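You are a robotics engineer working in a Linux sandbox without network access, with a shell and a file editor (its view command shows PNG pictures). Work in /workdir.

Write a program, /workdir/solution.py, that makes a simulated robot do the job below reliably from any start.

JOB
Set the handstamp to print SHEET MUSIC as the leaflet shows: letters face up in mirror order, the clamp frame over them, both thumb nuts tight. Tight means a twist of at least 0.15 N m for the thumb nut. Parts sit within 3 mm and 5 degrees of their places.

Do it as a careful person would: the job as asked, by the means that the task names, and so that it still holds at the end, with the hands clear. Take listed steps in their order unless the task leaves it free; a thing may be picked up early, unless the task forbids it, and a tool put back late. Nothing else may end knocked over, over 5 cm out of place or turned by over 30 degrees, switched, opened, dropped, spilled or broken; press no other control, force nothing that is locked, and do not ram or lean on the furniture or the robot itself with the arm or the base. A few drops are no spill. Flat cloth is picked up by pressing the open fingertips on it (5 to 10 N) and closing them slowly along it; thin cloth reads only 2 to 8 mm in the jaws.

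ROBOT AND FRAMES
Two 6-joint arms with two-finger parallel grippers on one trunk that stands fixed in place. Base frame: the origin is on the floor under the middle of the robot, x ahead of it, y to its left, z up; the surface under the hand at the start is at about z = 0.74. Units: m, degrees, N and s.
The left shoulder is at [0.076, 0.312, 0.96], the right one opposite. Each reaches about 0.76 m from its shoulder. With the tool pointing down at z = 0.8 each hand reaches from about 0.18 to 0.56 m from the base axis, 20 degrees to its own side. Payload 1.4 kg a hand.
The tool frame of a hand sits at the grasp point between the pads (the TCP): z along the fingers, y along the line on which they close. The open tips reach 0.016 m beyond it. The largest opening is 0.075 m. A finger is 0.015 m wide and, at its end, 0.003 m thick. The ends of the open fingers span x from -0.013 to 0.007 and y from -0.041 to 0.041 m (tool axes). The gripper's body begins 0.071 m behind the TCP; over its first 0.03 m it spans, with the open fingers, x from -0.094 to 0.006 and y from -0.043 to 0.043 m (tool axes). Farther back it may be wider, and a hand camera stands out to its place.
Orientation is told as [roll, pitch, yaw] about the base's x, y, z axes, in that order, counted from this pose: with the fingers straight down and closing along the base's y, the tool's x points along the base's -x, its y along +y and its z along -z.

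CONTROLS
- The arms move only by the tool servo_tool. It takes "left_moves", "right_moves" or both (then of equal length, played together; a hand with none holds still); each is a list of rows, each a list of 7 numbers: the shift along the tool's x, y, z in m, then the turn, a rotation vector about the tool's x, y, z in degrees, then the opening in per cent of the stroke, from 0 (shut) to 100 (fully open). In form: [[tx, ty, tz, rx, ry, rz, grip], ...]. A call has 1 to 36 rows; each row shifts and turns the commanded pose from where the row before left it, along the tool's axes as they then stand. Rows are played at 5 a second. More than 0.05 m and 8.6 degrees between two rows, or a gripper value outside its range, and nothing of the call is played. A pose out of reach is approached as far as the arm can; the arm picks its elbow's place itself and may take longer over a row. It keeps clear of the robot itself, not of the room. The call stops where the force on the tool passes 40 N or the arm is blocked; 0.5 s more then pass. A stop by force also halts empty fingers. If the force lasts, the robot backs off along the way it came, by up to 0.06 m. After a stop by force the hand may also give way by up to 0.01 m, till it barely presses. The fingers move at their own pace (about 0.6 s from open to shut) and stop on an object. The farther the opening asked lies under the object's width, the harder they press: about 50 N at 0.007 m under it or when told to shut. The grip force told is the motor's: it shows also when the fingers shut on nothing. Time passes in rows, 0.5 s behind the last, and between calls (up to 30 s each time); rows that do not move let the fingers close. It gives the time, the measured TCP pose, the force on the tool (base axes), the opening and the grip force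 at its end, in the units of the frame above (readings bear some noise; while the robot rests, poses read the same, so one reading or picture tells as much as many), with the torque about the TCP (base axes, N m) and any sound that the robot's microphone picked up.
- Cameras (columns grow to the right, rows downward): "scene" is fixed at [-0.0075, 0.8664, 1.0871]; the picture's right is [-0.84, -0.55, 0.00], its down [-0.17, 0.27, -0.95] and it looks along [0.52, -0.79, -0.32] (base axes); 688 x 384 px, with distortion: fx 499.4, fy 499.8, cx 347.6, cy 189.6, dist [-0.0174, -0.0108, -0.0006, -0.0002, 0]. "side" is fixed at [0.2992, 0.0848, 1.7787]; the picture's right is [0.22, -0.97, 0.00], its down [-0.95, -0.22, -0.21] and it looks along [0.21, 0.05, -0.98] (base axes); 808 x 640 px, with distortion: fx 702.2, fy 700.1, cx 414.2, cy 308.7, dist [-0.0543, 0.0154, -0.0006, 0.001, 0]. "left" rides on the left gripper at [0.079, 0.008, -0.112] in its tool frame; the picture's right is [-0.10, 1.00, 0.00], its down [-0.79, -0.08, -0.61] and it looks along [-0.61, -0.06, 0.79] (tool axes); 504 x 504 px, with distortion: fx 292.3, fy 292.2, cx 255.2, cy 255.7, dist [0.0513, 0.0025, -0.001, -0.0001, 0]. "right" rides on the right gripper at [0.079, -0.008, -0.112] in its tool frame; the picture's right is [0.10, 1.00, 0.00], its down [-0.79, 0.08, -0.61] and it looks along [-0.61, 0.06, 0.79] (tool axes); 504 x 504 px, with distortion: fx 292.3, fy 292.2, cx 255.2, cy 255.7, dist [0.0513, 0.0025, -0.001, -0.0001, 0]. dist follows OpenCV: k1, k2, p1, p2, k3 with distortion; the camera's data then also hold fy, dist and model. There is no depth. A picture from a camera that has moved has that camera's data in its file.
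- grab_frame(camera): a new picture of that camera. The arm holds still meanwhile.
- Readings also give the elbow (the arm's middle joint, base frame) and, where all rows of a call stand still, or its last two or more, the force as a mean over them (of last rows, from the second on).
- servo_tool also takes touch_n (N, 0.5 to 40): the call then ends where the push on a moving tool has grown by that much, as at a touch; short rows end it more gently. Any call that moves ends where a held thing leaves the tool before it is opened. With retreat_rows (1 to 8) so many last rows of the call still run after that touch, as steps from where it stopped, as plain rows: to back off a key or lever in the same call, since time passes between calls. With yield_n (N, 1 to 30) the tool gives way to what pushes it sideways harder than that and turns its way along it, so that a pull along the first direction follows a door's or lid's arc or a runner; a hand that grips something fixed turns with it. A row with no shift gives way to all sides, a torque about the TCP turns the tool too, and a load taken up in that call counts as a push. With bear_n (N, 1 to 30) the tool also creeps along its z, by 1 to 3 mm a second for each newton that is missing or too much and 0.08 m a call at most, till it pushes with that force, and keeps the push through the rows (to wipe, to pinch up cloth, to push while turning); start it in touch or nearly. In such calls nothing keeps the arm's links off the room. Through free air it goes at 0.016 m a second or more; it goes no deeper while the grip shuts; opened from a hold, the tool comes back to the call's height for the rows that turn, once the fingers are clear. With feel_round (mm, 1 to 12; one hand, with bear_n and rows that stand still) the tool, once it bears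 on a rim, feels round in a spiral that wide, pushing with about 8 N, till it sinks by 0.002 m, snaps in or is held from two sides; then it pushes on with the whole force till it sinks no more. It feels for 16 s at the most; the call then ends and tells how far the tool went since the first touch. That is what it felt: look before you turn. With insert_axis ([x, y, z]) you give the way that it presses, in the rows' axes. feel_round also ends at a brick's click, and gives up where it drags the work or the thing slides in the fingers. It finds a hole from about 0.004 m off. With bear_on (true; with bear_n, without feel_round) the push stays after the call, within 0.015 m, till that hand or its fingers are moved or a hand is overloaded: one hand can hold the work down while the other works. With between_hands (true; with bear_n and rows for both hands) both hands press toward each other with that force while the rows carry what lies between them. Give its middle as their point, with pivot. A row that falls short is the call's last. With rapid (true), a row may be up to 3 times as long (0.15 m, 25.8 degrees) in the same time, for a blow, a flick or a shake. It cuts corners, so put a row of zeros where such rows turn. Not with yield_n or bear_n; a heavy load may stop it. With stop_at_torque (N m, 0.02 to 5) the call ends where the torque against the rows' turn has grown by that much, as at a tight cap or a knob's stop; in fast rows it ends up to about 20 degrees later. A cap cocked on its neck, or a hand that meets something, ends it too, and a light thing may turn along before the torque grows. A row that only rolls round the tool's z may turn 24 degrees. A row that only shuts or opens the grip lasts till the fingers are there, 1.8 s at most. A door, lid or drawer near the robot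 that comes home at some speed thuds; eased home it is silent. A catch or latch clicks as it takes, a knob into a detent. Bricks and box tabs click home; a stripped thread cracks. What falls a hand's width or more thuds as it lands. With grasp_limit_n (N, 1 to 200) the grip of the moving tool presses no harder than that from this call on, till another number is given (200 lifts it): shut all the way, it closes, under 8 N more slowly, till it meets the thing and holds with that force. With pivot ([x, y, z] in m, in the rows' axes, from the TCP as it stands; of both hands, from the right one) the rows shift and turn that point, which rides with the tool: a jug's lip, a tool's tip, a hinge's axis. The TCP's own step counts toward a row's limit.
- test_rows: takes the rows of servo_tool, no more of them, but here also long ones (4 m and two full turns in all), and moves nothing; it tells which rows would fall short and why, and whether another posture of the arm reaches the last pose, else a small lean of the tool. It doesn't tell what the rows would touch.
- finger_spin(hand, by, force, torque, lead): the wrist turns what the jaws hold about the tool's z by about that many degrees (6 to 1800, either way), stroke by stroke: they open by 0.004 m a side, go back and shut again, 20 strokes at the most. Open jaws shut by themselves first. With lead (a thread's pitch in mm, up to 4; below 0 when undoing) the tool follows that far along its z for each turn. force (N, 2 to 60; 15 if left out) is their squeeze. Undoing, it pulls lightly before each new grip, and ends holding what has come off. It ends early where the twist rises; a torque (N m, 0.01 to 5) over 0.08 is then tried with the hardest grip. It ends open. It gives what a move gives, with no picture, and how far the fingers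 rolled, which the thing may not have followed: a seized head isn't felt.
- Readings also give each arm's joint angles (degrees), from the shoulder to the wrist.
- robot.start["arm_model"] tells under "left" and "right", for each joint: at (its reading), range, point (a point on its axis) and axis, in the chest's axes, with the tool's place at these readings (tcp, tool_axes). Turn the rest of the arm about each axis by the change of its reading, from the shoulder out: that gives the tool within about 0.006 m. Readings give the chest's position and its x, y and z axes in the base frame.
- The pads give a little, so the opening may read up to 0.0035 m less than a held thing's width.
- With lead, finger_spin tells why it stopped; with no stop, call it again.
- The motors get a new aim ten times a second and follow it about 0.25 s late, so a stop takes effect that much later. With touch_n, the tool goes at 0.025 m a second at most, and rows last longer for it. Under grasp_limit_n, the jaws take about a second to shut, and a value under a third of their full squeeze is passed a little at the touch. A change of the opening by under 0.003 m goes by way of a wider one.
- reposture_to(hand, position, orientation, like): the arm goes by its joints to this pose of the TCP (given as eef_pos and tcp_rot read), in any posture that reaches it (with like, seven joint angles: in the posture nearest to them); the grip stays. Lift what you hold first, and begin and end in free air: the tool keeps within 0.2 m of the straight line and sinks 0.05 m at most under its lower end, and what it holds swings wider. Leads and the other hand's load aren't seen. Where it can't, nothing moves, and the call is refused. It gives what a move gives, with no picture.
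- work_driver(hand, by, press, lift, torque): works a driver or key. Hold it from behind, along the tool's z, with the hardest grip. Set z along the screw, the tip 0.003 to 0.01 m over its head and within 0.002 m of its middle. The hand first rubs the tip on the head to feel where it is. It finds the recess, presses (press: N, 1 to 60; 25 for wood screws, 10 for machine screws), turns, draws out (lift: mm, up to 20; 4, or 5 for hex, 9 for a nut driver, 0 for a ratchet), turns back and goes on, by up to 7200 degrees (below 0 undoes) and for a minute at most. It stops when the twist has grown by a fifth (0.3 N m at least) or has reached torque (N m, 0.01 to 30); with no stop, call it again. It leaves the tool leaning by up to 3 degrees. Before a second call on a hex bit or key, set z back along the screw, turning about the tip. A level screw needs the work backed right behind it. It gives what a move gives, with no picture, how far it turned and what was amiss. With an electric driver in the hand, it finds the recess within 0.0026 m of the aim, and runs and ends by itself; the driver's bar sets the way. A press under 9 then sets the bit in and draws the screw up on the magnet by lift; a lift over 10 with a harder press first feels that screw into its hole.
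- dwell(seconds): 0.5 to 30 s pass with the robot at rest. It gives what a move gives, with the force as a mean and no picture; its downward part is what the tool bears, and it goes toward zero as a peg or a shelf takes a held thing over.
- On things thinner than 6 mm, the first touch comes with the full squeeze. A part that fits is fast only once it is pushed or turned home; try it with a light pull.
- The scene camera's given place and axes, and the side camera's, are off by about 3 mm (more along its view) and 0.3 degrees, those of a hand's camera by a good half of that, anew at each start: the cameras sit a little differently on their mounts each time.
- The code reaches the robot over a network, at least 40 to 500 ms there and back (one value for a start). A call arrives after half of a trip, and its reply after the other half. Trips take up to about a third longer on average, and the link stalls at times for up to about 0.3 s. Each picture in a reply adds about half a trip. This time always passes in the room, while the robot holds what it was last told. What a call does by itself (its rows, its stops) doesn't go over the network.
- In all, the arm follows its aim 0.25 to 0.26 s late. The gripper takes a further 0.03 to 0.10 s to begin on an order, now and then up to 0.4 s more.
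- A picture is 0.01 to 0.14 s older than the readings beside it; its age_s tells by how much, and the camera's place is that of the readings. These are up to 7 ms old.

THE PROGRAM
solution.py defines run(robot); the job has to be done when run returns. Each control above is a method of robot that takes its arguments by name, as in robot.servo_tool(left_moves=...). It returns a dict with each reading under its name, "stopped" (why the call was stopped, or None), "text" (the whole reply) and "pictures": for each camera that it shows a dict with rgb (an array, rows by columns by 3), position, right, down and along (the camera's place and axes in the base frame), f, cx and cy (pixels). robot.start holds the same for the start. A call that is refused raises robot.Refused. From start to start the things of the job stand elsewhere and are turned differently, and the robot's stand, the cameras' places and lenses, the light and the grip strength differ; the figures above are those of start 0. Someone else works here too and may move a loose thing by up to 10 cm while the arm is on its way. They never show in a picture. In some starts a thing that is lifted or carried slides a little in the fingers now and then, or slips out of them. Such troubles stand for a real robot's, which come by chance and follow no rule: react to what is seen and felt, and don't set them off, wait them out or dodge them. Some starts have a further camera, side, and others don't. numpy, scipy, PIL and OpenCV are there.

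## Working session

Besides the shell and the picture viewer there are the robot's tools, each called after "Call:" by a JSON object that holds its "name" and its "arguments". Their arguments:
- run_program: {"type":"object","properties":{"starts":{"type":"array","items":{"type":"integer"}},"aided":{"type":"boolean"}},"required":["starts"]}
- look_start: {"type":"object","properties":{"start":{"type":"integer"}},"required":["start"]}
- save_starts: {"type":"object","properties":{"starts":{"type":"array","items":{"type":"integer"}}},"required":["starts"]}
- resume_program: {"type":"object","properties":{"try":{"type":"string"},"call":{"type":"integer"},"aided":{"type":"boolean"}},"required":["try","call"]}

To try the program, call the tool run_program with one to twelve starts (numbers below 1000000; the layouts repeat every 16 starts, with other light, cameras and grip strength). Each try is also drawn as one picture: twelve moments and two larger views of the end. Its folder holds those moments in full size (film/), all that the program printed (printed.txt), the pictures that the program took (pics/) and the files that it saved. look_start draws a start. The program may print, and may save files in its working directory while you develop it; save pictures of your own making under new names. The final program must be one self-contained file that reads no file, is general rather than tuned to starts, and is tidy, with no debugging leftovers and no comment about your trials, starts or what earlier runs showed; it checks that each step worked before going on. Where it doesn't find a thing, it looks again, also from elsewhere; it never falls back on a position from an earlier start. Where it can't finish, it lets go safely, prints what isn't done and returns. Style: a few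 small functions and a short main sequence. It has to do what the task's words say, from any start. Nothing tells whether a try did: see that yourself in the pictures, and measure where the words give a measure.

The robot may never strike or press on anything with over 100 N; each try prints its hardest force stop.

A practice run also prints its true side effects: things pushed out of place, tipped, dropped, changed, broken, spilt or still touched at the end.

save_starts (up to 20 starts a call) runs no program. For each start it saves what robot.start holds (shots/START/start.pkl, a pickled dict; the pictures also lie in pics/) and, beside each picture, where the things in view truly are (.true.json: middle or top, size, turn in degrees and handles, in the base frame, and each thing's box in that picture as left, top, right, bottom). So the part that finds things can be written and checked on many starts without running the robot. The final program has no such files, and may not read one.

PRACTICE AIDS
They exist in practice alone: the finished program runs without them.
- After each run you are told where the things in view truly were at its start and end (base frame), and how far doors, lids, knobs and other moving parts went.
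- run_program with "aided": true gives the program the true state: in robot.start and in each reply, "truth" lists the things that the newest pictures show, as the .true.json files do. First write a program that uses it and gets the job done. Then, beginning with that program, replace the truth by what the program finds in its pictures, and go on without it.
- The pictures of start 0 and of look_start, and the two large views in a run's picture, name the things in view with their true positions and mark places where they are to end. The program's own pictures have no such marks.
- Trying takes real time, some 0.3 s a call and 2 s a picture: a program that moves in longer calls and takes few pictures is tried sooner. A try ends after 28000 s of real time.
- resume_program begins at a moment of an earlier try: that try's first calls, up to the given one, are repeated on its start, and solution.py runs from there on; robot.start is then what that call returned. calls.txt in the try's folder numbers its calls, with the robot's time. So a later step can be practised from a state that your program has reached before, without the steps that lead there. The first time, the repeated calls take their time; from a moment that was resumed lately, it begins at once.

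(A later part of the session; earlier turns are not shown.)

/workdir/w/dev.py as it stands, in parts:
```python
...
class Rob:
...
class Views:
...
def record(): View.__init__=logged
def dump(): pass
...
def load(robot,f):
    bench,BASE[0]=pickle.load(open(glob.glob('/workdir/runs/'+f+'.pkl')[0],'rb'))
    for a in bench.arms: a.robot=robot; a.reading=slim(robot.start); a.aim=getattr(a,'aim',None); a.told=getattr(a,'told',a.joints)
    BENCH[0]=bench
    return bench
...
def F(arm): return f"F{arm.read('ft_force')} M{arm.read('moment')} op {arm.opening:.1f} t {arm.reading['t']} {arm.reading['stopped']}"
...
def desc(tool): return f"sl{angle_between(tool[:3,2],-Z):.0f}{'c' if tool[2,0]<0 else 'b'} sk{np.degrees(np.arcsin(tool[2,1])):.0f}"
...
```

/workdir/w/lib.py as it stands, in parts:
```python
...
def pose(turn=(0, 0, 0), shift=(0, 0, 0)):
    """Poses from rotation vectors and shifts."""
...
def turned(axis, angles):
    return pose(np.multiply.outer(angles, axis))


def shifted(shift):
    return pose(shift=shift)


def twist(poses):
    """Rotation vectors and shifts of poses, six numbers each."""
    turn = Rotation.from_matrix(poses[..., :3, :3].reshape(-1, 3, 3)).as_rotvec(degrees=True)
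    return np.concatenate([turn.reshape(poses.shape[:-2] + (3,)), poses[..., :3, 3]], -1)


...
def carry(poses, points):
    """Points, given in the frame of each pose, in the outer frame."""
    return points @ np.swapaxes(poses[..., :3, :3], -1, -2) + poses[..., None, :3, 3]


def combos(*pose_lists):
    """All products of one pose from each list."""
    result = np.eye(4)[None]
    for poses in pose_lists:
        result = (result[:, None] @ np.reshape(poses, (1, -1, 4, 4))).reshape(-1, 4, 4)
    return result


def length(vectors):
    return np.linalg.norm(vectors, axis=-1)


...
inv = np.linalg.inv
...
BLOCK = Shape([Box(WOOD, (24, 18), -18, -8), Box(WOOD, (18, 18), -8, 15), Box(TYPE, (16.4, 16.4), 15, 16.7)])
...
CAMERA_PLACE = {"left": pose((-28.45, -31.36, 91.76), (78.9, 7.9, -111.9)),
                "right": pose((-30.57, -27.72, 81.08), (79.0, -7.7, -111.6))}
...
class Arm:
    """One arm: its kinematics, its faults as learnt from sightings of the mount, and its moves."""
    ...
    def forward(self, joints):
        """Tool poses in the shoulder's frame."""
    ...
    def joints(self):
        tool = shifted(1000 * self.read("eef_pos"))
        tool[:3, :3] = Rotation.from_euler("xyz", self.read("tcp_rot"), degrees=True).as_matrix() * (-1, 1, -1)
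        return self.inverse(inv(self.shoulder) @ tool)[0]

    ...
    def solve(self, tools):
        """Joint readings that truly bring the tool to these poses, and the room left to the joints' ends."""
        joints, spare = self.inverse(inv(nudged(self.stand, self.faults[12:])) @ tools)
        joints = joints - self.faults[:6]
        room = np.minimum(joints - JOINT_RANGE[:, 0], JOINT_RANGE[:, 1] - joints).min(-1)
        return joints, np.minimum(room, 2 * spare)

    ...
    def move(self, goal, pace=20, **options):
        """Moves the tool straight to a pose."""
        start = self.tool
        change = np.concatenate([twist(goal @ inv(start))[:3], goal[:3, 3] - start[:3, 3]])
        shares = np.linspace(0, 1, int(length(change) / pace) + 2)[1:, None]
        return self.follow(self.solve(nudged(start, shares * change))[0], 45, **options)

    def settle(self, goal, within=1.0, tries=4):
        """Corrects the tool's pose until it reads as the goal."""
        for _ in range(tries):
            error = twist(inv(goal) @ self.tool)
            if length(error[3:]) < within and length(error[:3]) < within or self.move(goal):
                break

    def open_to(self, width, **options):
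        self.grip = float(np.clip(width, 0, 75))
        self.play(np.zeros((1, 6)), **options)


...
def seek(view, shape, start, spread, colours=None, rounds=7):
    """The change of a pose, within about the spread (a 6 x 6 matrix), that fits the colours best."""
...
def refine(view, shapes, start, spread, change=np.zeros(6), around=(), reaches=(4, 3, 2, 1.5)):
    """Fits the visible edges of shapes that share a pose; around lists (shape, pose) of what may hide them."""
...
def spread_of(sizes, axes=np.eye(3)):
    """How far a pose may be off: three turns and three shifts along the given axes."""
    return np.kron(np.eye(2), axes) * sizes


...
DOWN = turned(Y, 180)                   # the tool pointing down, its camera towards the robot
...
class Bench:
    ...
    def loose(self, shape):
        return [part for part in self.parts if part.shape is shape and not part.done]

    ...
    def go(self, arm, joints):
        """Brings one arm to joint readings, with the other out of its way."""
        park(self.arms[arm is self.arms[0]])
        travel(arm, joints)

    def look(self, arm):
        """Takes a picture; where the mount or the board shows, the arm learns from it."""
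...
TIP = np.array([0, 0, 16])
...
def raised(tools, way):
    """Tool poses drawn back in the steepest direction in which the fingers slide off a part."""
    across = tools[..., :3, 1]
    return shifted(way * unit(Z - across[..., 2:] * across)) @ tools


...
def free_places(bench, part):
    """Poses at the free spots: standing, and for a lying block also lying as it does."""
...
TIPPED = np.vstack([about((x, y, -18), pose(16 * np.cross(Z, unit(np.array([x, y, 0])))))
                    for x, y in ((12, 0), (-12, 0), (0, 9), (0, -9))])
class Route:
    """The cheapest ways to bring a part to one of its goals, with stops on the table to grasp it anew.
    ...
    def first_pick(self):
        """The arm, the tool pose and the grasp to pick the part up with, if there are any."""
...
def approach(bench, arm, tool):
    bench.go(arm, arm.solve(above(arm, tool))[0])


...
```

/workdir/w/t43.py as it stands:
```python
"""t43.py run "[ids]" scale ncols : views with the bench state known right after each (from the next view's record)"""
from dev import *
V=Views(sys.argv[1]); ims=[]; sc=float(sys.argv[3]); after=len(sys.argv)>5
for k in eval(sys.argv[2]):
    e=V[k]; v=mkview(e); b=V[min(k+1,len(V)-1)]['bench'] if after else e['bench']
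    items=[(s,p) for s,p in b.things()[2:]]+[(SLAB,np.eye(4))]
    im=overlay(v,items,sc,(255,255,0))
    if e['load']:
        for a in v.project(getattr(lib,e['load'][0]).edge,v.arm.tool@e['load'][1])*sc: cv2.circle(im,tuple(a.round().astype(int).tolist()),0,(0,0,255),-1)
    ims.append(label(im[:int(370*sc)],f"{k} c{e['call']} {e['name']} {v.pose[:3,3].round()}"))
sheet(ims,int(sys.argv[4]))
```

View /workdir/w/a.png

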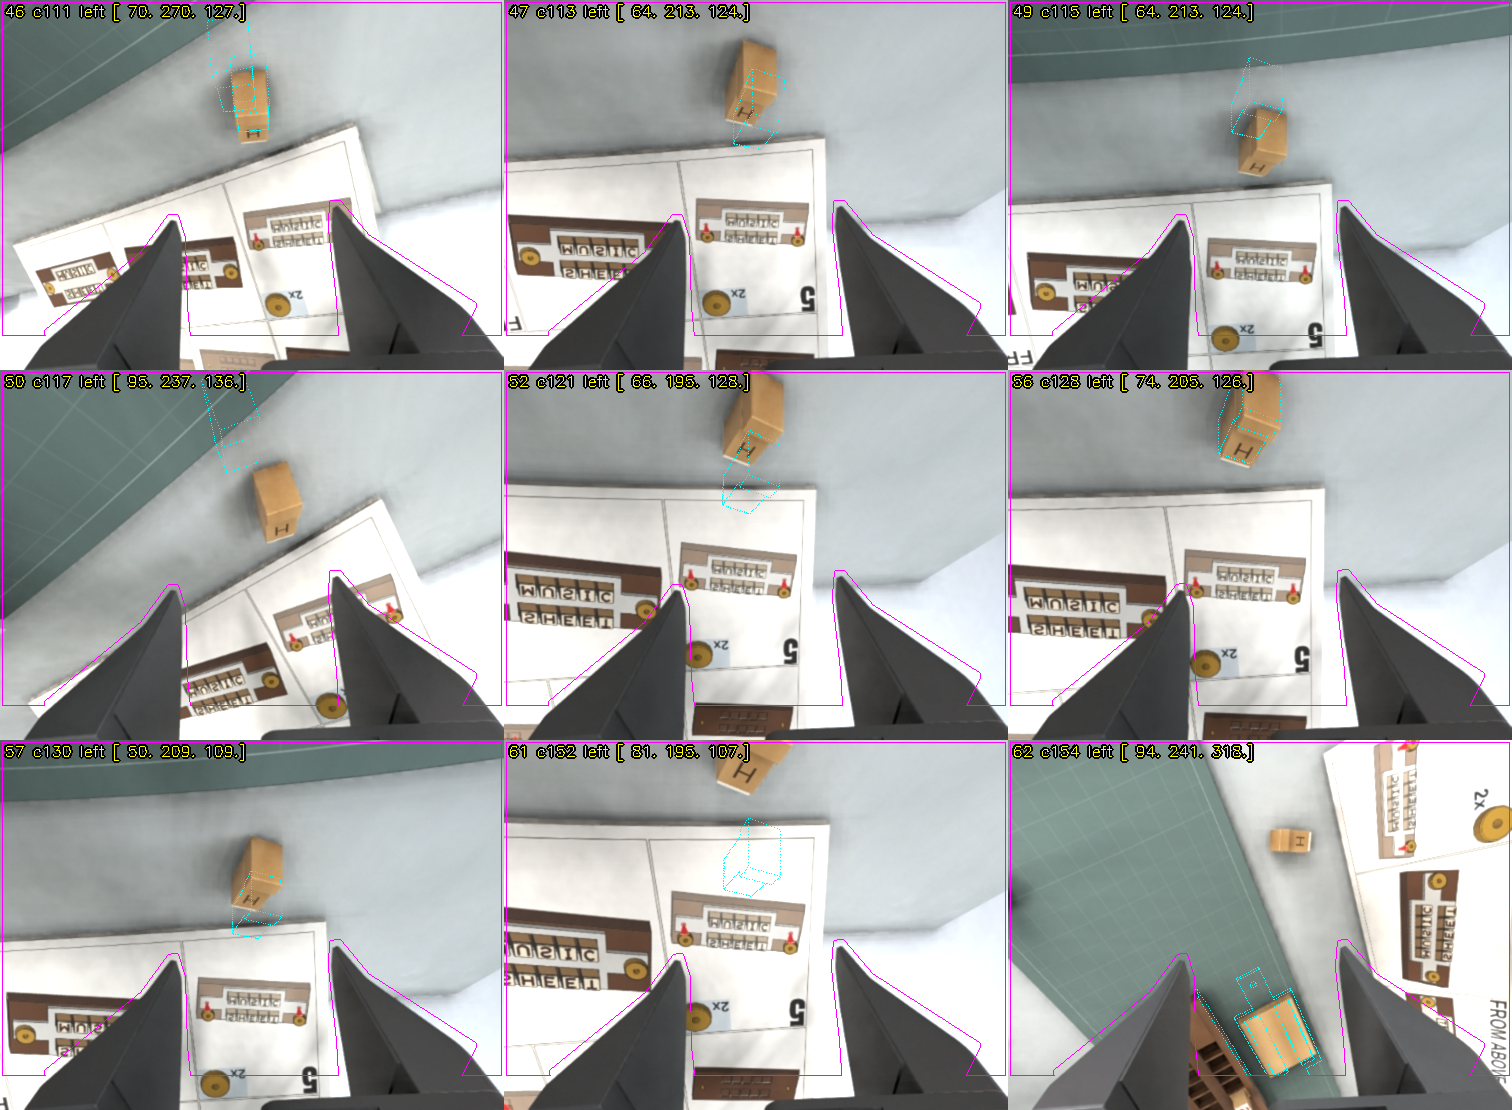

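```bash
cd /workdir/w; cat > t44.py <<'EOF'
from dev import *
def campose(p):
    P=np.eye(4); P[:3,:3]=np.array([p['right'],p['down'],p['along']]).T; P[:3,3]=1000*np.array(p['position']); return P
def off(e):
    a=Arm(Fake,e['name']); a.reading=e['reading']; T=a.shoulder@a.forward(a.joints)
    return twist(inv(T@CAMERA_PLACE[a.name])@campose(e['picture'])),a
V=Views('033_start10')
for k in range(44,63):
    e=V[k]; d,a=off(e); print(k,e['call'],d.round(1),a.joints.round(1),e['picture'].get('age_s'),e['reading']['t'])
for n in range(1,13):
    V=Views(f'033_start{n}'); D=np.array([off(V[k])[0] for k in range(len(V))]); m=np.median(D,0)
    bad=[(k,round(length(d[:3]),1),round(length(d[3:]),1)) for k,d in enumerate(D-m) if length(d[:3])>.6 or length(d[3:])>2]
    print(n,len(V),len(bad),bad[:12])
EOF
OMP_NUM_THREADS=1 python3 t44.py 2>&1 | sed 's/np.float64//g'; sed -n 110,118p ../runs/033_start10/calls.txt
```

```text
44 102 [-0.1 -0.  -0.  -0.4 -0.9 -0.4] [ 28.1  54.9  54.3  67.5  92.4 -64.7] 0.091 203.3
45 106 [-0.  -0.   0.  -0.6 -0.5 -0.5] [ 26.3  63.1  50.7  66.3  86.6 -65.7] 0.09 213.8
46 111 [-0.   0.1  0.   1.2 -0.4 -1.2] [ -8.   72.   29.   48.   73.5 -27.4] 0.113 232.2
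47 113 [-0.3 -0.   0.   0.7 -0.  -0. ] [-4.8 76.6 21.6 50.2 89.3 -4.5] 0.087 246.8
48 114 [ 0.1 -0.1 -0.   0.9 -2.1  0.3] [-4.8 76.6 21.6 50.2 89.3 -4.5] 0.115 246.8
49 115 [ 0.4 -0.1 -0.   0.4 -4.   0.4] [-4.8 76.6 21.6 50.2 89.3 -4.5] 0.087 246.8
50 117 [ 0.4 -0.3 -0.3 -1.1 -2.6 -1.6] [ -1.6  69.8  34.3  38.   86.8 -32. ] 0.084 262.2
51 119 [-0.1  0.   0.  -1.1 -0.5 -0.4] [   4.    45.4   54.1   67.4   98.2 -105.2] 0.087 265.4
52 121 [-0.6 -0.  -0.   0.8  2.2 -0. ] [-3.7 77.8 18.2 52.1 95.1  2.7] 0.113 281.7
53 123 [-0.1 -0.3 -0.1 -1.8 -1.2  1.8] [   4.2   46.3   53.9   68.    98.3 -104.2] 0.085 285.8
54 125 [-0.   0.1  0.1 -0.3 -0.5 -0.3] [  -3.6   54.    42.    69.5  110.1 -101. ] 0.114 289.2
55 127 [-0.6  0.2 -0.   1.9  2.   0.2] [-4.3 78.3 17.6 49.6 92.3 -1.1] 0.092 305.9
56 128 [-1.1  0.2 -0.   2.4  8.2 -1.3] [-4.3 78.3 17.6 49.6 92.3 -1.1] 0.096 305.9
57 130 [ 0.3 -0.   0.   0.2 -3.1  0.1] [-4.6 81.  16.7 56.5 90.3 -3.6] 0.104 320.8
58 134 [-0.2 -0.5 -0.1 -1.2 -0.9  2.4] [   3.7   47.    51.7   69.5   98.2 -104.8] 0.105 328.1
59 136 [-0.1 -0.1  0.1  0.7 -0.1 -1.1] [ -0.7  80.1  18.3  54.9  41.7 -25.2] 0.092 347.3
60 150 [-0.   0.  -0.   0.5  0.4 -0.8] [ 34.5  43.2 100.  -17.9 102.6  36.1] 0.093 368.5
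61 152 [ 0.4  0.   0.   1.1 -2.5 -0.8] [-3.4 75.9 26.6 40.7 94.5  1.7] 0.105 382.4
62 154 [ 0.2 -0.3  0.1 -1.  -0.6  0.1] [   4.1   44.7   55.    66.1   98.5 -104.7] 0.09 386.5
1 81 15 [(2, (0.1), (2.1)), (4, (0.3), (3.0)), (8, (0.1), (2.1)), (10, (1.2), (2.0)), (11, (0.3), (2.9)), (16, (0.4), (2.9)), (19, (0.5), (2.2)), (21, (0.3), (2.8)), (22, (0.1), (2.0)), (23, (0.2), (2.2)), (25, (0.3), (3.1)), (41, (0.3), (2.4))]
2 158 3 [(0, (0.1), (2.3)), (63, (1.1), (5.8)), (84, (0.6), (2.2))]
3 141 8 [(12, (0.2), (2.2)), (27, (0.4), (3.1)), (33, (0.2), (2.6)), (48, (0.2), (2.0)), (77, (0.2), (2.4)), (79, (0.3), (2.2)), (128, (0.3), (2.3)), (134, (0.3), (2.7))]
4 145 17 [(30, (0.2), (3.4)), (36, (0.4), (3.2)), (52, (0.1), (2.1)), (59, (0.1), (2.2)), (60, (0.2), (2.4)), (76, (0.2), (2.5)), (115, (0.1), (2.1)), (118, (0.2), (2.2)), (129, (0.3), (2.6)), (134, (2.3), (13.2)), (135, (0.4), (2.3)), (136, (0.7), (5.3))]
5 213 15 [(2, (0.0), (2.0)), (31, (0.1), (2.4)), (49, (0.4), (3.3)), (86, (0.8), (2.2)), (98, (0.5), (4.7)), (112, (1.0), (5.1)), (122, (0.6), (2.9)), (126, (1.1), (3.4)), (135, (1.1), (2.7)), (137, (1.3), (4.6)), (144, (0.9), (5.4)), (154, (0.4), (2.8))]
6 180 5 [(17, (0.4), (2.4)), (79, (0.1), (3.1)), (80, (0.1), (2.4)), (114, (1.0), (3.5)), (150, (0.2), (2.5))]
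7 120 3 [(6, (0.2), (2.3)), (25, (0.2), (2.8)), (107, (0.1), (2.3))]
8 61 4 [(6, (0.2), (2.8)), (17, (0.7), (3.3)), (25, (0.4), (2.5)), (34, (0.2), (2.2))]
9 128 1 [(119, (0.2), (2.0))]
10 63 12 [(3, (0.1), (2.2)), (42, (0.5), (2.4)), (48, (0.2), (2.1)), (49, (0.4), (3.8)), (50, (0.6), (2.8)), (52, (0.6), (2.7)), (53, (0.4), (2.8)), (55, (0.6), (3.1)), (56, (1.1), (8.9)), (57, (0.3), (2.8)), (58, (0.5), (2.9)), (61, (0.4), (2.5))]
11 138 5 [(0, (0.2), (2.1)), (23, (0.3), (2.4)), (63, (0.1), (2.8)), (77, (1.2), (3.8)), (136, (0.3), (2.2))]
12 296 25 [(19, (0.9), (3.6)), (20, (0.5), (2.2)), (23, (0.2), (2.3)), (63, (0.1), (2.2)), (96, (0.0), (2.1)), (100, (0.1), (2.4)), (107, (0.2), (2.1)), (134, (0.3), (2.1)), (148, (0.5), (2.0)), (152, (0.2), (2.3)), (154, (0.2), (2.2)), (160, (0.3), (2.4))]
110 232.2 s servo_tool
111 232.3 s grab_frame
112 246.8 s servo_tool
113 246.8 s grab_frame
114 247.1 s grab_frame
115 247.9 s grab_frame
116 262.2 s servo_tool
117 262.3 s grab_frame
118 265.4 s servo_tool
```

```bash
cd /workdir; cat > solution.py <<'EOF'
import os; os.environ['OMP_NUM_THREADS']='1'; os.environ['OPENBLAS_NUM_THREADS']='1'
import sys; sys.path.insert(0,'/workdir/w')
from dev import *
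def campose(p):
    P=np.eye(4); P[:3,:3]=np.array([p['right'],p['down'],p['along']]).T; P[:3,3]=1000*np.array(p['position']); return P
def watch(robot,arm,n):
    first=None; t0=arm.reading['t']; print(arm.joints,F(arm))
    for k in range(n):
        p=robot.grab_frame(camera=arm.name)['pictures'][arm.name]; g=cv2.cvtColor(p['rgb'],cv2.COLOR_RGB2GRAY)[20:200,100:400].astype(np.float32)
        if first is None: first=g,campose(p)
        s=cv2.phaseCorrelate(first[0],g)[0]
        print(f"  {arm.reading['t']-t0:.1f} px {s[0]:.1f} {s[1]:.1f}",twist(inv(first[1])@campose(p)).round(1),arm.joints.round(1))
        arm.reading=robot.dwell(seconds=0.5)
def run(robot):
    robot=Rob(robot)
    b=load(robot,'033_start10/step1'); arm=b.arms[0]
    watch(robot,arm,8)
    b.go(arm,np.array([10,60,50,60,90,-20.])); watch(robot,arm,5)
    b.go(arm,np.array([30,55,55,60,90,-60.])); watch(robot,arm,5)
    b.go(arm,np.array([0,66,35,50,90,0.])); watch(robot,arm,6)
EOF
```

```text
(no output)
```

Call:
{"name": "resume_program", "arguments": {"try": "033_start10", "call": 112}}

```text
start 10: the program ran to its end; ended at 284 s after 51 calls; force stops 0; side effects: none; picture: runs/034_start10/film.png
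truly, at the start (base frame, m): letter s block middle [0.448, -0.061, 0.765], turned 13.0 degrees; letter h block middle [0.683, 0.357, 0.751], turned 65.0 degrees; letter e block middle [0.41, -0.199, 0.765], turned 100.0 degrees; letter e block middle [0.351, 0.126, 0.758], turned -27.0 degrees; letter t block middle [0.41, 0.486, 0.765], turned 46.0 degrees; letter m block middle [0.305, 0.309, 0.758], turned -72.0 degrees; letter u block middle [0.55, -0.176, 0.765], turned -116.0 degrees; letter s block middle [0.382, 0.033, 0.758], turned 170.0 degrees; letter i block middle [0.423, 0.419, 0.765], turned -57.0 degrees; letter c block middle [0.473, -0.253, 0.758], turned -39.0 degrees; clamp frame middle [0.587, 0.15, 0.764], turned -90.0 degrees; thumb nut middle [0.48, 0.53, 0.747], turned -167.0 degrees; thumb nut middle [0.407, -0.112, 0.754], turned -133.0 degrees; pink t-shirt middle [0.539, -0.425, 0.775], its own corners (two of the hem, then the upper outer ends) [[0.458, -0.421, 0.742], [0.534, -0.402, 0.741], [0.555, -0.524, 0.741], [0.478, -0.352, 0.743]], the middle of its top edge [0.63, -0.478, 0.742], 17% lying open; stamp mount middle [0.485, 0.15, 0.768], turned -90.0 degrees; stamp project board middle [0.515, 0.15, 0.743], turned -90.0 degrees
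truly, at the end (base frame, m): letter s block middle [0.448, -0.061, 0.765], turned 13.0 degrees; letter h block middle [0.683, 0.357, 0.751], turned 65.0 degrees; letter e block middle [0.41, -0.199, 0.765], turned 100.0 degrees; letter e block middle [0.351, 0.126, 0.758], turned -27.0 degrees; letter t block middle [0.41, 0.486, 0.765], turned 46.0 degrees; letter m block middle [0.305, 0.309, 0.758], turned -72.0 degrees; letter u block middle [0.55, -0.176, 0.765], turned -116.0 degrees; letter s block middle [0.505, 0.106, 0.779], turned 90.0 degrees; letter i block middle [0.423, 0.419, 0.765], turned -57.0 degrees; letter c block middle [0.473, -0.253, 0.758], turned -39.0 degrees; clamp frame middle [0.587, 0.15, 0.764], turned -90.0 degrees; thumb nut middle [0.48, 0.53, 0.747], turned -167.0 degrees; thumb nut middle [0.407, -0.112, 0.754], turned -133.0 degrees; closet door middle [0.227, -0.666, 1.056], slid to 0.88 (shut 0.0, open 0.88); frame rest middle [0.587, 0.15, 0.754], turned -90.0 degrees; handstamp leaflet middle [0.833, 0.198, 0.873], turned -90.0 degrees
truly, parts that move: closet door slides from 0 (shut) to 880 (open) mm: 880 at the start, 880 to 880 on the way, 880 at the end
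[-4.8  75.99 22.84 49.61 89.33 -4.51] F[7.8 1.2 0.4] M[ 0.01  0.1  -0.1 ] op 75.1 t 246.8 None
  0.0 px 0.0 0.0 [ 0. -0. -0.  0.  0. -0.] [-4.8 76.  22.8 49.6 89.3 -4.5]
  1.2 px 9.6 52.6 [ 0.6 -0.1 -0.1 -0.6 -3.8  0.2] [-4.8 76.8 22.1 49.9 89.2 -4.6]
  2.6 px 9.9 52.7 [ 0.6 -0.1 -0.1 -0.7 -3.8  0.2] [-4.8 76.6 22.4 49.8 89.3 -4.5]
  3.9 px 9.7 52.9 [ 0.6 -0.1 -0.1 -0.7 -3.8  0.2] [-4.8 76.6 22.5 49.7 89.3 -4.5]
  5.1 px 10.3 53.3 [ 0.7 -0.1 -0.1 -0.7 -4.   0.1] [-4.8 76.6 22.5 49.7 89.3 -4.5]
  6.4 px 3.4 45.1 [ 0.7 -0.1 -0.1 -0.8 -4.   0.1] [-4.8 76.5 22.8 49.5 89.3 -4.5]
  7.6 px 9.7 53.6 [ 0.7 -0.1 -0.1 -0.8 -4.   0.1] [-4.8 76.5 22.8 49.5 89.3 -4.5]
  8.8 px 9.8 53.6 [ 0.7 -0.1 -0.1 -0.8 -4.   0.1] [-4.8 76.9 22.  50.1 89.3 -4.5]
[ 10.05  59.42  50.1   58.75  90.15 -19.47] F[-12.3   2.6  -0.3] M[-0.06 -0.04  0.03] op 75.1 t 258.5 None
  0.0 px 0.0 0.0 [ 0.  0. -0. -0. -0.  0.] [ 10.   59.4  50.1  58.7  90.2 -19.5]
  1.3 px -19.2 -51.0 [ 1.7 -0.7 -0.5 -1.9 -4.5 -0. ] [ 10.2  59.4  51.3  59.6  90.2 -19.4]
  2.6 px -53.4 44.8 [ 1.3 -0.5 -0.4 -1.  -3.1  0.2] [ 10.2  59.4  50.6  59.6  90.1 -19.4]
  3.8 px -50.0 27.2 [ 1.3 -0.5 -0.3 -1.  -3.1  0.2] [ 10.2  59.5  50.5  59.7  90.1 -19.4]
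  5.1 px -53.3 45.0 [ 1.2 -0.5 -0.3 -1.  -2.9  0.2] [ 10.2  59.5  50.4  59.7  90.1 -19.4]
[ 29.83  55.48  54.4   60.1   90.03 -59.79] F[ 2.8 -1.9 -0.3] M[-0.03  0.03  0.02] op 75.1 t 267.2 None
  0.0 px 0.0 0.0 [-0.  0. -0.  0. -0.  0.] [ 29.8  55.5  54.4  60.1  90.  -59.8]
  1.3 px 0.0 -0.0 [-0.  -0.   0.  -0.1  0.2  0.1] [ 29.9  55.5  54.3  60.1  90.  -59.8]
  2.5 px 0.1 -0.0 [-0.  -0.   0.  -0.1  0.2  0.1] [ 29.9  55.5  54.3  60.1  90.  -59.8]
  3.8 px 0.1 -0.1 [-0.  -0.   0.  -0.1  0.2  0.2] [ 29.9  55.5  54.3  60.1  90.  -59.8]
  5.0 px 0.9 0.3 [ 0.  -0.1 -0.  -0.3  0.1  0.3] [ 29.9  55.5  54.4  60.2  90.  -59.8]
[-0.18 67.15 31.76 51.29 89.96 -0.42] F[5.9 0.2 0.8] M[ 0.07  0.08 -0.03] op 75.1 t 276.7 None
  0.0 px -0.0 -0.0 [0. 0. 0. 0. 0. 0.] [-0.2 67.2 31.8 51.3 90.  -0.4]
  1.2 px 0.1 0.2 [ 0.   0.   0.   0.4 -0.1  0. ] [-0.3 67.1 32.1 51.1 90.1 -0.4]
  2.5 px 0.1 0.4 [ 0.   0.   0.   0.4 -0.2 -0.1] [-0.3 67.  32.2 51.  90.1 -0.4]
  3.7 px 0.1 0.5 [ 0.1  0.  -0.   0.4 -0.3 -0. ] [-0.3 67.3 31.7 51.4 90.1 -0.4]
  5.0 px -0.0 0.8 [ 0.1  0.  -0.   0.4 -0.3 -0. ] [-0.3 67.2 31.8 51.3 90.1 -0.4]
  6.2 px -0.1 0.9 [ 0.1  0.  -0.   0.4 -0.4 -0.1] [-0.3 67.2 31.8 51.3 90.1 -0.4]
```

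```bash
cd /workdir; sed -n '/step8/,$p' runs/033_start7/log.txt | cut -c1-130 | head -22; echo; sed -n '/step9/,$p' runs/033_start11/log.txt | cut -c1-130| head -42; echo;  sed -n '/step2/,$p' runs/033_start2/log.txt | grep -v held | cut -c1-150 | head -40
```

```text
== step8 call 380 t 763.3 cpu 103
the letter I | n[-71  35] C[-171    1] n[133 157] b[-226  -59]
c380 v108 1121s take left BLOCK None [-226.  -59.    3.] up-0.00 sl30b sk0
c387 v109 1137s the letter I: the fingers did not get hold of it
c388 v109 1138s search [-242.  -48.    0.]
c390 v110 1148s take left BLOCK None [-226.  -57.    2.] up0.00 sl30b sk0
c397 v111 1161s the letter I: the fingers did not get hold of it
c398 v111 1162s search [-228.  -72.    0.]
c400 v112 1171s take left BLOCK None [-227.  -57.    1.] up0.00 sl20b sk-1
c407 v113 1184s the letter I: the fingers did not get hold of it
c408 v113 1185s search [-229.  -71.    0.]
c410 v114 1201s take left BLOCK None [-227.  -57.    1.] up0.00 sl25b sk-1
c417 v115 1215s the letter I: the fingers did not get hold of it
c418 v115 1216s search [-227.  -77.    0.]
c420 v116 1227s take left BLOCK None [-226.  -57.    1.] up0.00 sl20b sk-1
c427 v117 1240s the letter I: the fingers did not get hold of it
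c428 v117 1241s search [-229.  -72.    0.]
c430 v118 1251s take left BLOCK None [-226.  -57.    1.] up0.00 sl25b sk-1
c437 v119 1263s the letter I: the fingers did not get hold of it
c438 v119 1264s search [-228.  -74.    0.]
c440 v120 1268s Stopped: the letter I could not be put in place. Not done: the letter I, the letter C, the clamp frame, a thumb nu
== end call 441 t 880.5 cpu 148

== step9 call 447 t 819.8 cpu 90
the letter C | n[-87  49] n[ -80 -123]
c447 v119 1139s search [-190.   60.    0.]
c449 v120 1150s take left BLOCK None [-254.  146.    3.] up-0.12 sl27b sk-0
c457 v122 1164s   held [  54.2   82.6  -50.9 -252.2  144.8   76.3] mount [-0.1 -0.4 -0.  -0.6] op 16.9
c457 v122 1164s set_down [-185.   60.   14.] up0.96 sl52c sk1
c465 v123 1178s search [-185.   60.    0.]
c467 v124 1198s take left BLOCK None [-208.   99.    2.] up-0.00 sl35c sk-0
c474 v126 1219s   held [   0.4 -127.2 -127.  -208.8  104.3   74.8] mount [-0.1  0.8 -6.2 -1.2] op 16.8
c474 v126 1219s set_down [-185.   63.   13.] up0.96 sl38b sk-0
c482 v127 1239s take left BLOCK None [-234.   31.    2.] up0.00 sl30b sk0
c489 v128 1251s the letter C: the fingers did not get hold of it
c490 v128 1252s search [-200.   48.    0.]
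c492 v129 1265s take left BLOCK None [-231.   31.    1.] up-0.00 sl25b sk0
c499 v130 1281s the letter C: the fingers did not get hold of it
c500 v130 1282s search [-230.   38.    0.]
c504 v132 1294s take left BLOCK None [-233.   31.    0.] up-0.00 sl15b sk0
c511 v133 1308s the letter C: the fingers did not get hold of it
c512 v133 1309s search [-229.   33.    0.]
c516 v135 1324s take left BLOCK None [-232.   31.    1.] up-0.00 sl20b sk-0
c523 v136 1338s the letter C: the fingers did not get hold of it
c524 v136 1339s search [-215.   37.    0.]
c528 v138 1345s Stopped: the letter C could not be put in place. Not done: the letter C, the clamp frame, a thumb nut, a thumb nut
== end call 529 t 975.2 cpu 143

== step2 call 132 t 254.0 cpu 29
the letter E | n[  91 -153] S[  97 -211] U[ -13 -228] E[-115   35] E[ -78 -253] C[ 123 -298] T[-202   93] b[206 221] n[ 51 350] I[ -3 314]
c132 v52 387s take right BLOCK E [ -78. -253.   18.] up1.00 sl0c sk0
c141 v54 401s set_down [-130.  -80.   11.] up1.00 sl0c sk-0
c148 v55 413s take left BLOCK E [-130.  -81.   12.] up1.00 sl10b sk-0
c151 v56 423s the letter E: it is no longer where it was
c151 v56 424s take left BLOCK E [-115.   35.   10.] up1.00 sl10b sk-0
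c159 v58 441s seat_block [20.  0. 32.] sl9b sk0
== step3 call 168 t 325.4 cpu 34
the letter E | n[  91 -153] S[  97 -211] U[ -13 -228] C[ 123 -298] T[-202   93] b[206 221] n[ 51 350] I[ -3 314]
c168 v60 490s fetch BLOCK None [206. 221.   1.] up0.01
c168 v60 491s take left BLOCK None [206. 221.   1.] up0.01 sl30c sk0
c170 v61 500s the letter E: it is no longer where it was
c172 v61 502s search [206. 221.   0.]
c174 v62 538s take left BLOCK None [175. 163.   1.] up0.00 sl30c sk-1
c176 v63 550s the letter E: it is no longer where it was
c176 v63 562s fetch BLOCK None [ 138. -145.    8.] up0.00
c176 v63 564s take right BLOCK None [ 138. -145.    8.] up0.00 sl38c sk6
c179 v64 576s the letter E: it is no longer where it was
c179 v64 576s search [ 138. -145.    0.]
c195 v72 605s take left BLOCK E [-130.  -81.   11.] up1.00 sl5b sk-0
c203 v74 620s seat_block [20. 22. 32.] sl4b sk-1
== step4 call 212 t 442.2 cpu 81
the letter T | n[  91 -153] S[  97 -211] U[ -13 -228] C[ 123 -298] T[-202   93] n[ 51 350] I[ -3 314]
c212 v76 641s take left BLOCK T [-202.   93.   11.] up1.00 sl5b sk0
c214 v77 646s the letter T: it is no longer where it was
c214 v77 646s search [-202.   93.    0.]
c228 v84 696s take left BLOCK None [187. 159.   2.] up0.00 sl35c sk-0
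c230 v85 708s the letter T: it is no longer where it was
c230 v85 708s search [187. 159.   0.]
c232 v86 729s take left BLOCK None [191. 157.   1.] up0.00 sl35c sk-0
c240 v88 748s the letter T: no place to put it
c240 v88 748s set_down [-130.   20.    2.] up-0.00 sl35c sk-0
c247 v89 767s take right BLOCK None [-131.   20.    2.] up0.02 sl34c sk0
c256 v91 796s set_down [-207. -145.   13.] up0.96 sl40b sk0
c268 v94 827s take left BLOCK T [-195.   94.   12.] up1.00 sl6b sk0
c270 v95 832s the letter T: it is no longer where it was
c270 v95 832s search [-195.   94.    0.]
c332 v125 1005s take left BLOCK T [-199.   97.   11.] up1.00 sl5b sk0
c334 v126 1013s the letter T: it is no longer where it was
```

```bash
cd /workdir/w; OMP_NUM_THREADS=1 python3 t43.py 033_start2 "[55,76,94]" 1 3; cp a.png b.png;  OMP_NUM_THREADS=1 python3 t43.py 033_start7 "[108,110,112]" 1 3; python3 -c "
import cv2,numpy as np
cv2.imwrite('a.png',np.vstack([cv2.imread('b.png'),cv2.imread('a.png')]))"; cat > t45.py <<'EOF'
from dev import *
V=Views(sys.argv[1])
for k in eval(sys.argv[2]):
    a=Arm(Fake,V[k]['name']); a.reading=V[k]['reading']; print(k,a.joints.round(0),V[k]['faults'][:6].round(1))
EOF
python3 t45.py 033_start2 "[55,76,94]"; python3 t45.py 033_start7 "[108,110,112]"
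```

```text
55 [40. 49. 71. 60. 79. 69.] [0.  0.8 0.1 2.9 0.7 1.8]
76 [ 25.  16. 125.  39.  84.  59.] [0.  0.8 0.3 2.8 0.7 1.9]
94 [ 24.  17. 123.  40.  83.  58.] [0.  1.4 0.1 2.6 0.8 1.9]
108 [ 69.  27. 110.  60. 114. -54.] [ 0.   1.1 -0.3  0.6 -0.5  5.6]
110 [ 67.  31. 103.  61. 110. -54.] [ 0.   1.1 -0.2  0.6 -0.5  5.6]
112 [ 65.  27. 109.  54. 105. -61.] [ 0.   1.1 -0.2  0.6 -0.5  5.6]
```

View /workdir/w/a.png

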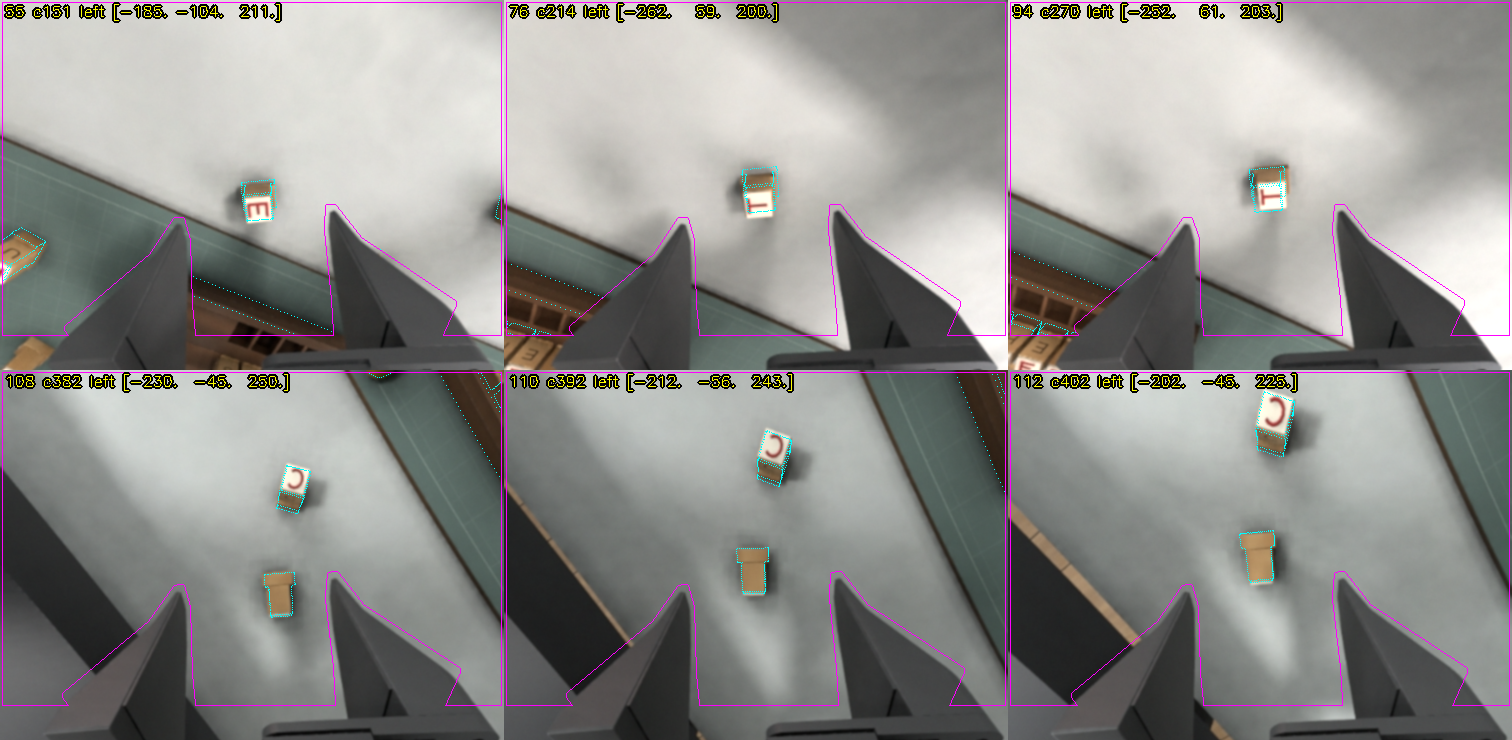

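```bash
cd /workdir; cat > solution.py <<'EOF'
import os; os.environ['OMP_NUM_THREADS']='1'; os.environ['OPENBLAS_NUM_THREADS']='1'
import sys; sys.path.insert(0,'/workdir/w')
from dev import *
def run(robot):
    robot=Rob(robot); record()
    b=load(robot,'033_start7/step8'); p=b.loose(BLOCK)[-1]
    places=free_places(b,p); goals=combos(places[places[:, 2, 2] > 0.8], np.vstack([[np.eye(4)], TIPPED]))[:, None]
    arm,tool,grasp=Route(b,p,goals).first_pick(); print(desc(tool),twist(grasp),carry(tool,[TIP]),p.at)
    approach(b,arm,tool)
    def see(tag):
        arm.reading=robot.dwell(seconds=.5); v=b.look(arm)
        S=spread_of([1,1,10,10,10,15]); f=refine(v,[BLOCK],p.pose,S,seek(v,BLOCK,p.pose,S)[0])
        print(tag,'tip',carry(arm.tool,[TIP])[0],'block',f.pose[:3,3],round(f.support,2),arm.joints,F(arm))
    see('above'); arm.grip=36
    arm.move(raised(tool,30)); see('30'); arm.move(raised(tool,15)); see('15'); arm.move(tool,6); see('0'); arm.settle(tool,2,1); see('0')
    arm.open_to(0); see('shut'); robot.grab_frame(camera='scene')
EOF
```

```text
(no output)
```

Call:
{"name": "resume_program", "arguments": {"try": "033_start7", "call": 380}}

```text
start 7: the program ran to its end; ended at 791 s after 19 calls; force stops 0; side effects: none; picture: runs/035_start7/film.png
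truly, at the start (base frame, m): letter s block middle [0.364, -0.066, 0.758], turned 151.0 degrees; letter h block middle [0.587, 0.389, 0.765], turned 174.0 degrees; letter e block middle [0.625, -0.051, 0.765], turned 15.0 degrees; letter e block middle [0.392, 0.538, 0.758], turned 136.0 degrees; letter t block middle [0.508, 0.316, 0.765], turned 145.0 degrees; letter m block middle [0.328, 0.451, 0.758], turned -23.0 degrees; letter u block middle [0.486, -0.018, 0.765], turned 20.0 degrees; letter s block middle [0.607, -0.14, 0.765], turned -145.0 degrees; letter i block middle [0.684, 0.389, 0.749], turned -158.0 degrees; letter c block middle [0.315, 0.151, 0.758], turned -51.0 degrees; clamp frame middle [0.587, 0.15, 0.764], turned -90.0 degrees; thumb nut middle [0.617, 0.306, 0.754], turned 169.0 degrees; thumb nut middle [0.413, 0.184, 0.754], turned -25.0 degrees; pink t-shirt middle [0.539, -0.425, 0.775], its own corners (two of the hem, then the upper outer ends) [[0.458, -0.421, 0.742], [0.534, -0.402, 0.741], [0.555, -0.524, 0.741], [0.478, -0.352, 0.743]], the middle of its top edge [0.63, -0.478, 0.742], 17% lying open; closet door middle [0.227, -0.666, 1.056], slid to 0.88 (shut 0.0, open 0.88); stamp mount middle [0.485, 0.15, 0.768], turned -90.0 degrees
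truly, at the end (base frame, m): letter s block middle [0.463, 0.148, 0.779], turned -90.0 degrees; letter h block middle [0.504, 0.127, 0.779], turned 90.0 degrees; letter e block middle [0.504, 0.17, 0.779], turned -90.0 degrees; letter e block middle [0.504, 0.148, 0.779], turned -90.0 degrees; letter t block middle [0.504, 0.191, 0.779], turned -90.0 degrees; letter m block middle [0.464, 0.105, 0.779], turned -90.0 degrees; letter u block middle [0.464, 0.126, 0.779], turned -90.0 degrees; letter s block middle [0.504, 0.105, 0.779], turned -89.0 degrees; letter i block middle [0.26, 0.09, 0.749], turned 59.0 degrees; letter c block middle [0.315, 0.151, 0.758], turned -51.0 degrees; clamp frame middle [0.587, 0.15, 0.764], turned -90.0 degrees; thumb nut middle [0.617, 0.305, 0.754], turned 169.0 degrees; thumb nut middle [0.413, 0.184, 0.754], turned -25.0 degrees; closet door middle [0.227, -0.666, 1.056], slid to 0.88 (shut 0.0, open 0.88); stamp mount middle [0.484, 0.148, 0.768], turned -90.0 degrees; stamp project board middle [0.515, 0.15, 0.743], turned -90.0 degrees
truly, parts that move: closet door slides from 0 (shut) to 880 (open) mm: 880 at the start, 880 to 880 on the way, 880 at the end
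sl30b sk0 [ 90.73  90.73 -52.38   0.    11.26  14.5 ] [[-229.    -64.84    0.72]] [-225.59  -59.32    3.33]
above tip [-237.09  -46.09   98.88] block [-226.77  -57.74    5.39] 0.71 [ 69.6   27.33 109.8   60.42 113.63 -54.07] F[0.4 0.2 1.2] M[0.01 0.04 0.04] op 75.2 t 777.0 None
30 tip [-237.17  -45.78   98.5 ] block [-226.75  -57.59    5.71] 0.75 [ 69.61  27.3  109.95  60.3  113.63 -54.23] F[-0.1 -0.5  0.5] M[ 0.    0.   -0.03] op 35.8 t 780.6 None
15 tip [-237.16  -45.77   98.4 ] block [-226.73  -57.82    6.31] 0.74 [ 69.61  27.31 109.96  60.28 113.63 -54.23] F[-0.2 -0.1  1. ] M[ 0.   -0.02  0.01] op 35.8 t 782.9 None
0 tip [-237.25  -45.67   98.41] block [-226.69  -57.7     6.95] 0.78 [ 69.62  27.29 109.99  60.27 113.62 -54.22] F[0.8 0.4 0.7] M[-0.01 -0.02  0.03] op 35.8 t 785.3 None
0 tip [-237.41  -45.57   98.42] block [-226.89  -57.65    6.06] 0.78 [ 69.66  27.22 110.1   60.21 113.64 -54.28] F[ 0.1 -0.4  0.7] M[ 0.01 -0.01  0.02] op 35.8 t 787.6 None
shut tip [-237.41  -45.65   98.26] block [-226.97  -57.75    6.36] 0.82 [ 69.66  27.32 110.02  60.29 113.59 -54.42] F[ 0.   0.5 -0.1] M[ 0.   -0.01  0.  ] op 0.2 t 790.1 None
```

```bash
cd /workdir/w; OMP_NUM_THREADS=1 python3 t43.py 035_start7 "[2,3,5]" 1 3
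```

```text
(no output)
```

View /workdir/w/a.png

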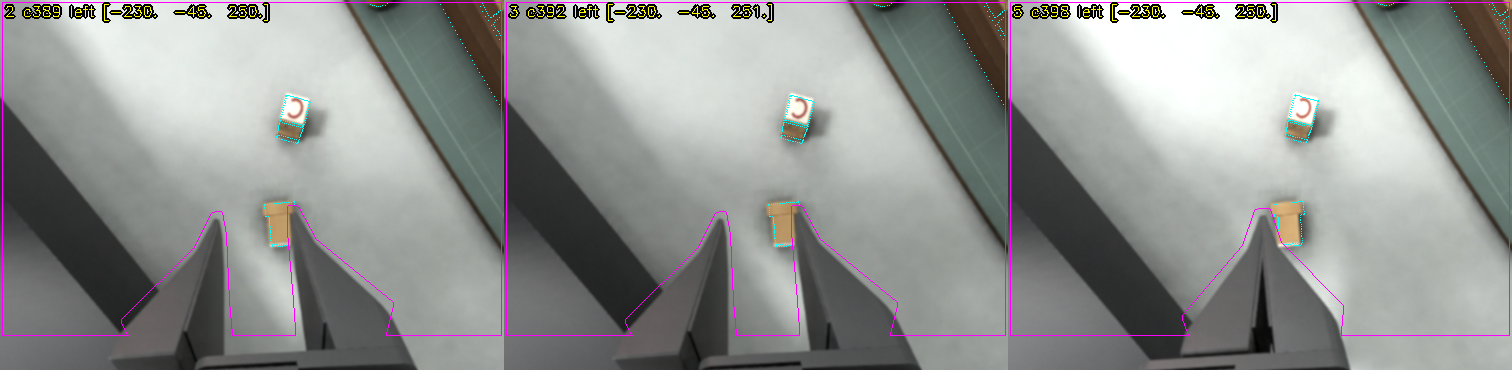

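```bash
cd /workdir/w; python3 - <<'EOF'
import cv2,numpy as np
a=cv2.imread('../shots/0/pics/000_scene.png') if True else 0
import glob; print(glob.glob('../shots/0/pics/*.png'))
a=cv2.imread(glob.glob('../shots/0/pics/*scene.png')[0]); b=cv2.imread(glob.glob('../shots/0/pics/*side.png')[0])
g=lambda im:(255*(im/255.)**.6).astype(np.uint8)
H=max(a.shape[0],b.shape[0]); o=np.zeros((H,a.shape[1]+b.shape[1],3),np.uint8); o[:a.shape[0],:a.shape[1]]=g(a); o[:,a.shape[1]:]=g(b); cv2.imwrite('a.png',o)
EOF
```

```text
['../shots/0/pics/000_scene.png', '../shots/0/pics/000_left.png', '../shots/0/pics/000_right.png', '../shots/0/pics/000_side.png']
```

View /workdir/w/a.png

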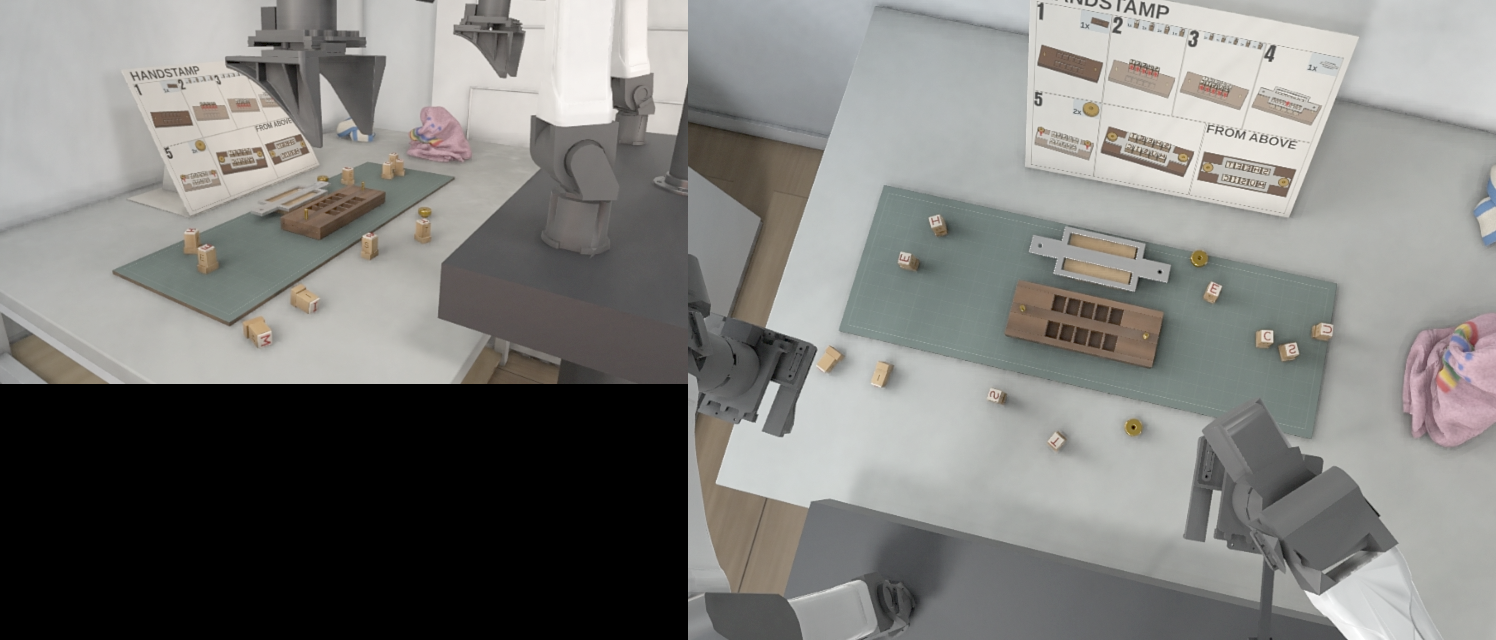

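```bash
cd /workdir/w; python3 - <<'EOF'
import cv2,numpy as np,pickle
P=pickle.load(open('../shots/0/start.pkl','rb'))['pictures']
def ray(c,u):
    p=P[c]; K=np.array([[p['f'],0,p['cx']],[0,p['fy'],p['cy']],[0,0,1]]); f=cv2.undistortPoints(np.array([[u]],float),K,np.array(p['dist']))[0,0]
    d=np.array([p['right'],p['down'],p['along']]).T@[*f,1]; return np.array(p['position']),d/np.linalg.norm(d)
def tri(a,b):
    A=sum(np.eye(3)-np.outer(d,d) for o,d in (a,b)); x=np.linalg.solve(A,sum((np.eye(3)-np.outer(d,d))@o for o,d in (a,b))); return x.round(4)
def at(r,z): return (r[0]+r[1]*(z-r[0][2])/r[1][2]).round(3)
print(tri(ray('scene',(443,265)),ray('side',(124,503))),tri(ray('scene',(439,317)),ray('side',(144,499))))
print('table corners',at(ray('side',(29,483)),.74),at(ray('side',(187,7)),.74))
print('leaflet foot',tri(ray('scene',(187,214)),ray('side',(337,166))),tri(ray('scene',(320,167)),ray('side',(602,216))),'top',at(ray('side',(671,35)),.96))
print('post',at(ray('scene',(672,182)),.86))
EOF
cd ..; cat > solution.py <<'EOF'
import os; os.environ['OMP_NUM_THREADS']='1'; os.environ['OPENBLAS_NUM_THREADS']='1'
import sys; sys.path.insert(0,'/workdir/w')
from dev import *
def run(robot):
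    b=load(robot,'033_start7/step8'); arm=b.arms[0]; out=[]
    here=arm.shoulder@arm.forward(arm.joints); shown=0
    for yaw,tilt,z in ((0,0,760),(0,-30,760),(90,0,760),(90,30,760),(-90,0,760),(180,0,760),(60,30,760),(0,0,900),(0,30,900),(-60,-30,760)):
        T=lambda x: shifted((x,100,z))@turned(Z,yaw)@turned(Y,tilt)@DOWN
        a=twist(inv(here)@T(380)); rows=[[*(a[3:]/1000),*a[:3],100]]
        d=twist(inv(T(380))@T(370)); rows+=[[*(d[3:]/1000),0,0,0,100]]*22
        r=robot.test_rows(left_moves=[[float(x) for x in q] for q in rows]); out.append((yaw,tilt,z,r['text']))
        print(yaw,tilt,z,r['text'][:330 if shown<2 else 130].replace('\n',' ')); shown+=1
    pickle.dump(out,open('t.pkl','wb'))
EOF
```

```text
[0.1595 0.436  0.8554] [0.1613 0.4339 0.7933]
table corners [0.136 0.626 0.74 ] [0.943 0.627 0.74 ]
leaflet foot [0.7145 0.3052 0.7482] [ 0.7259 -0.1209  0.7364] top [ 0.908 -0.124  0.96 ]
post [-0.028  0.003  0.86 ]
```

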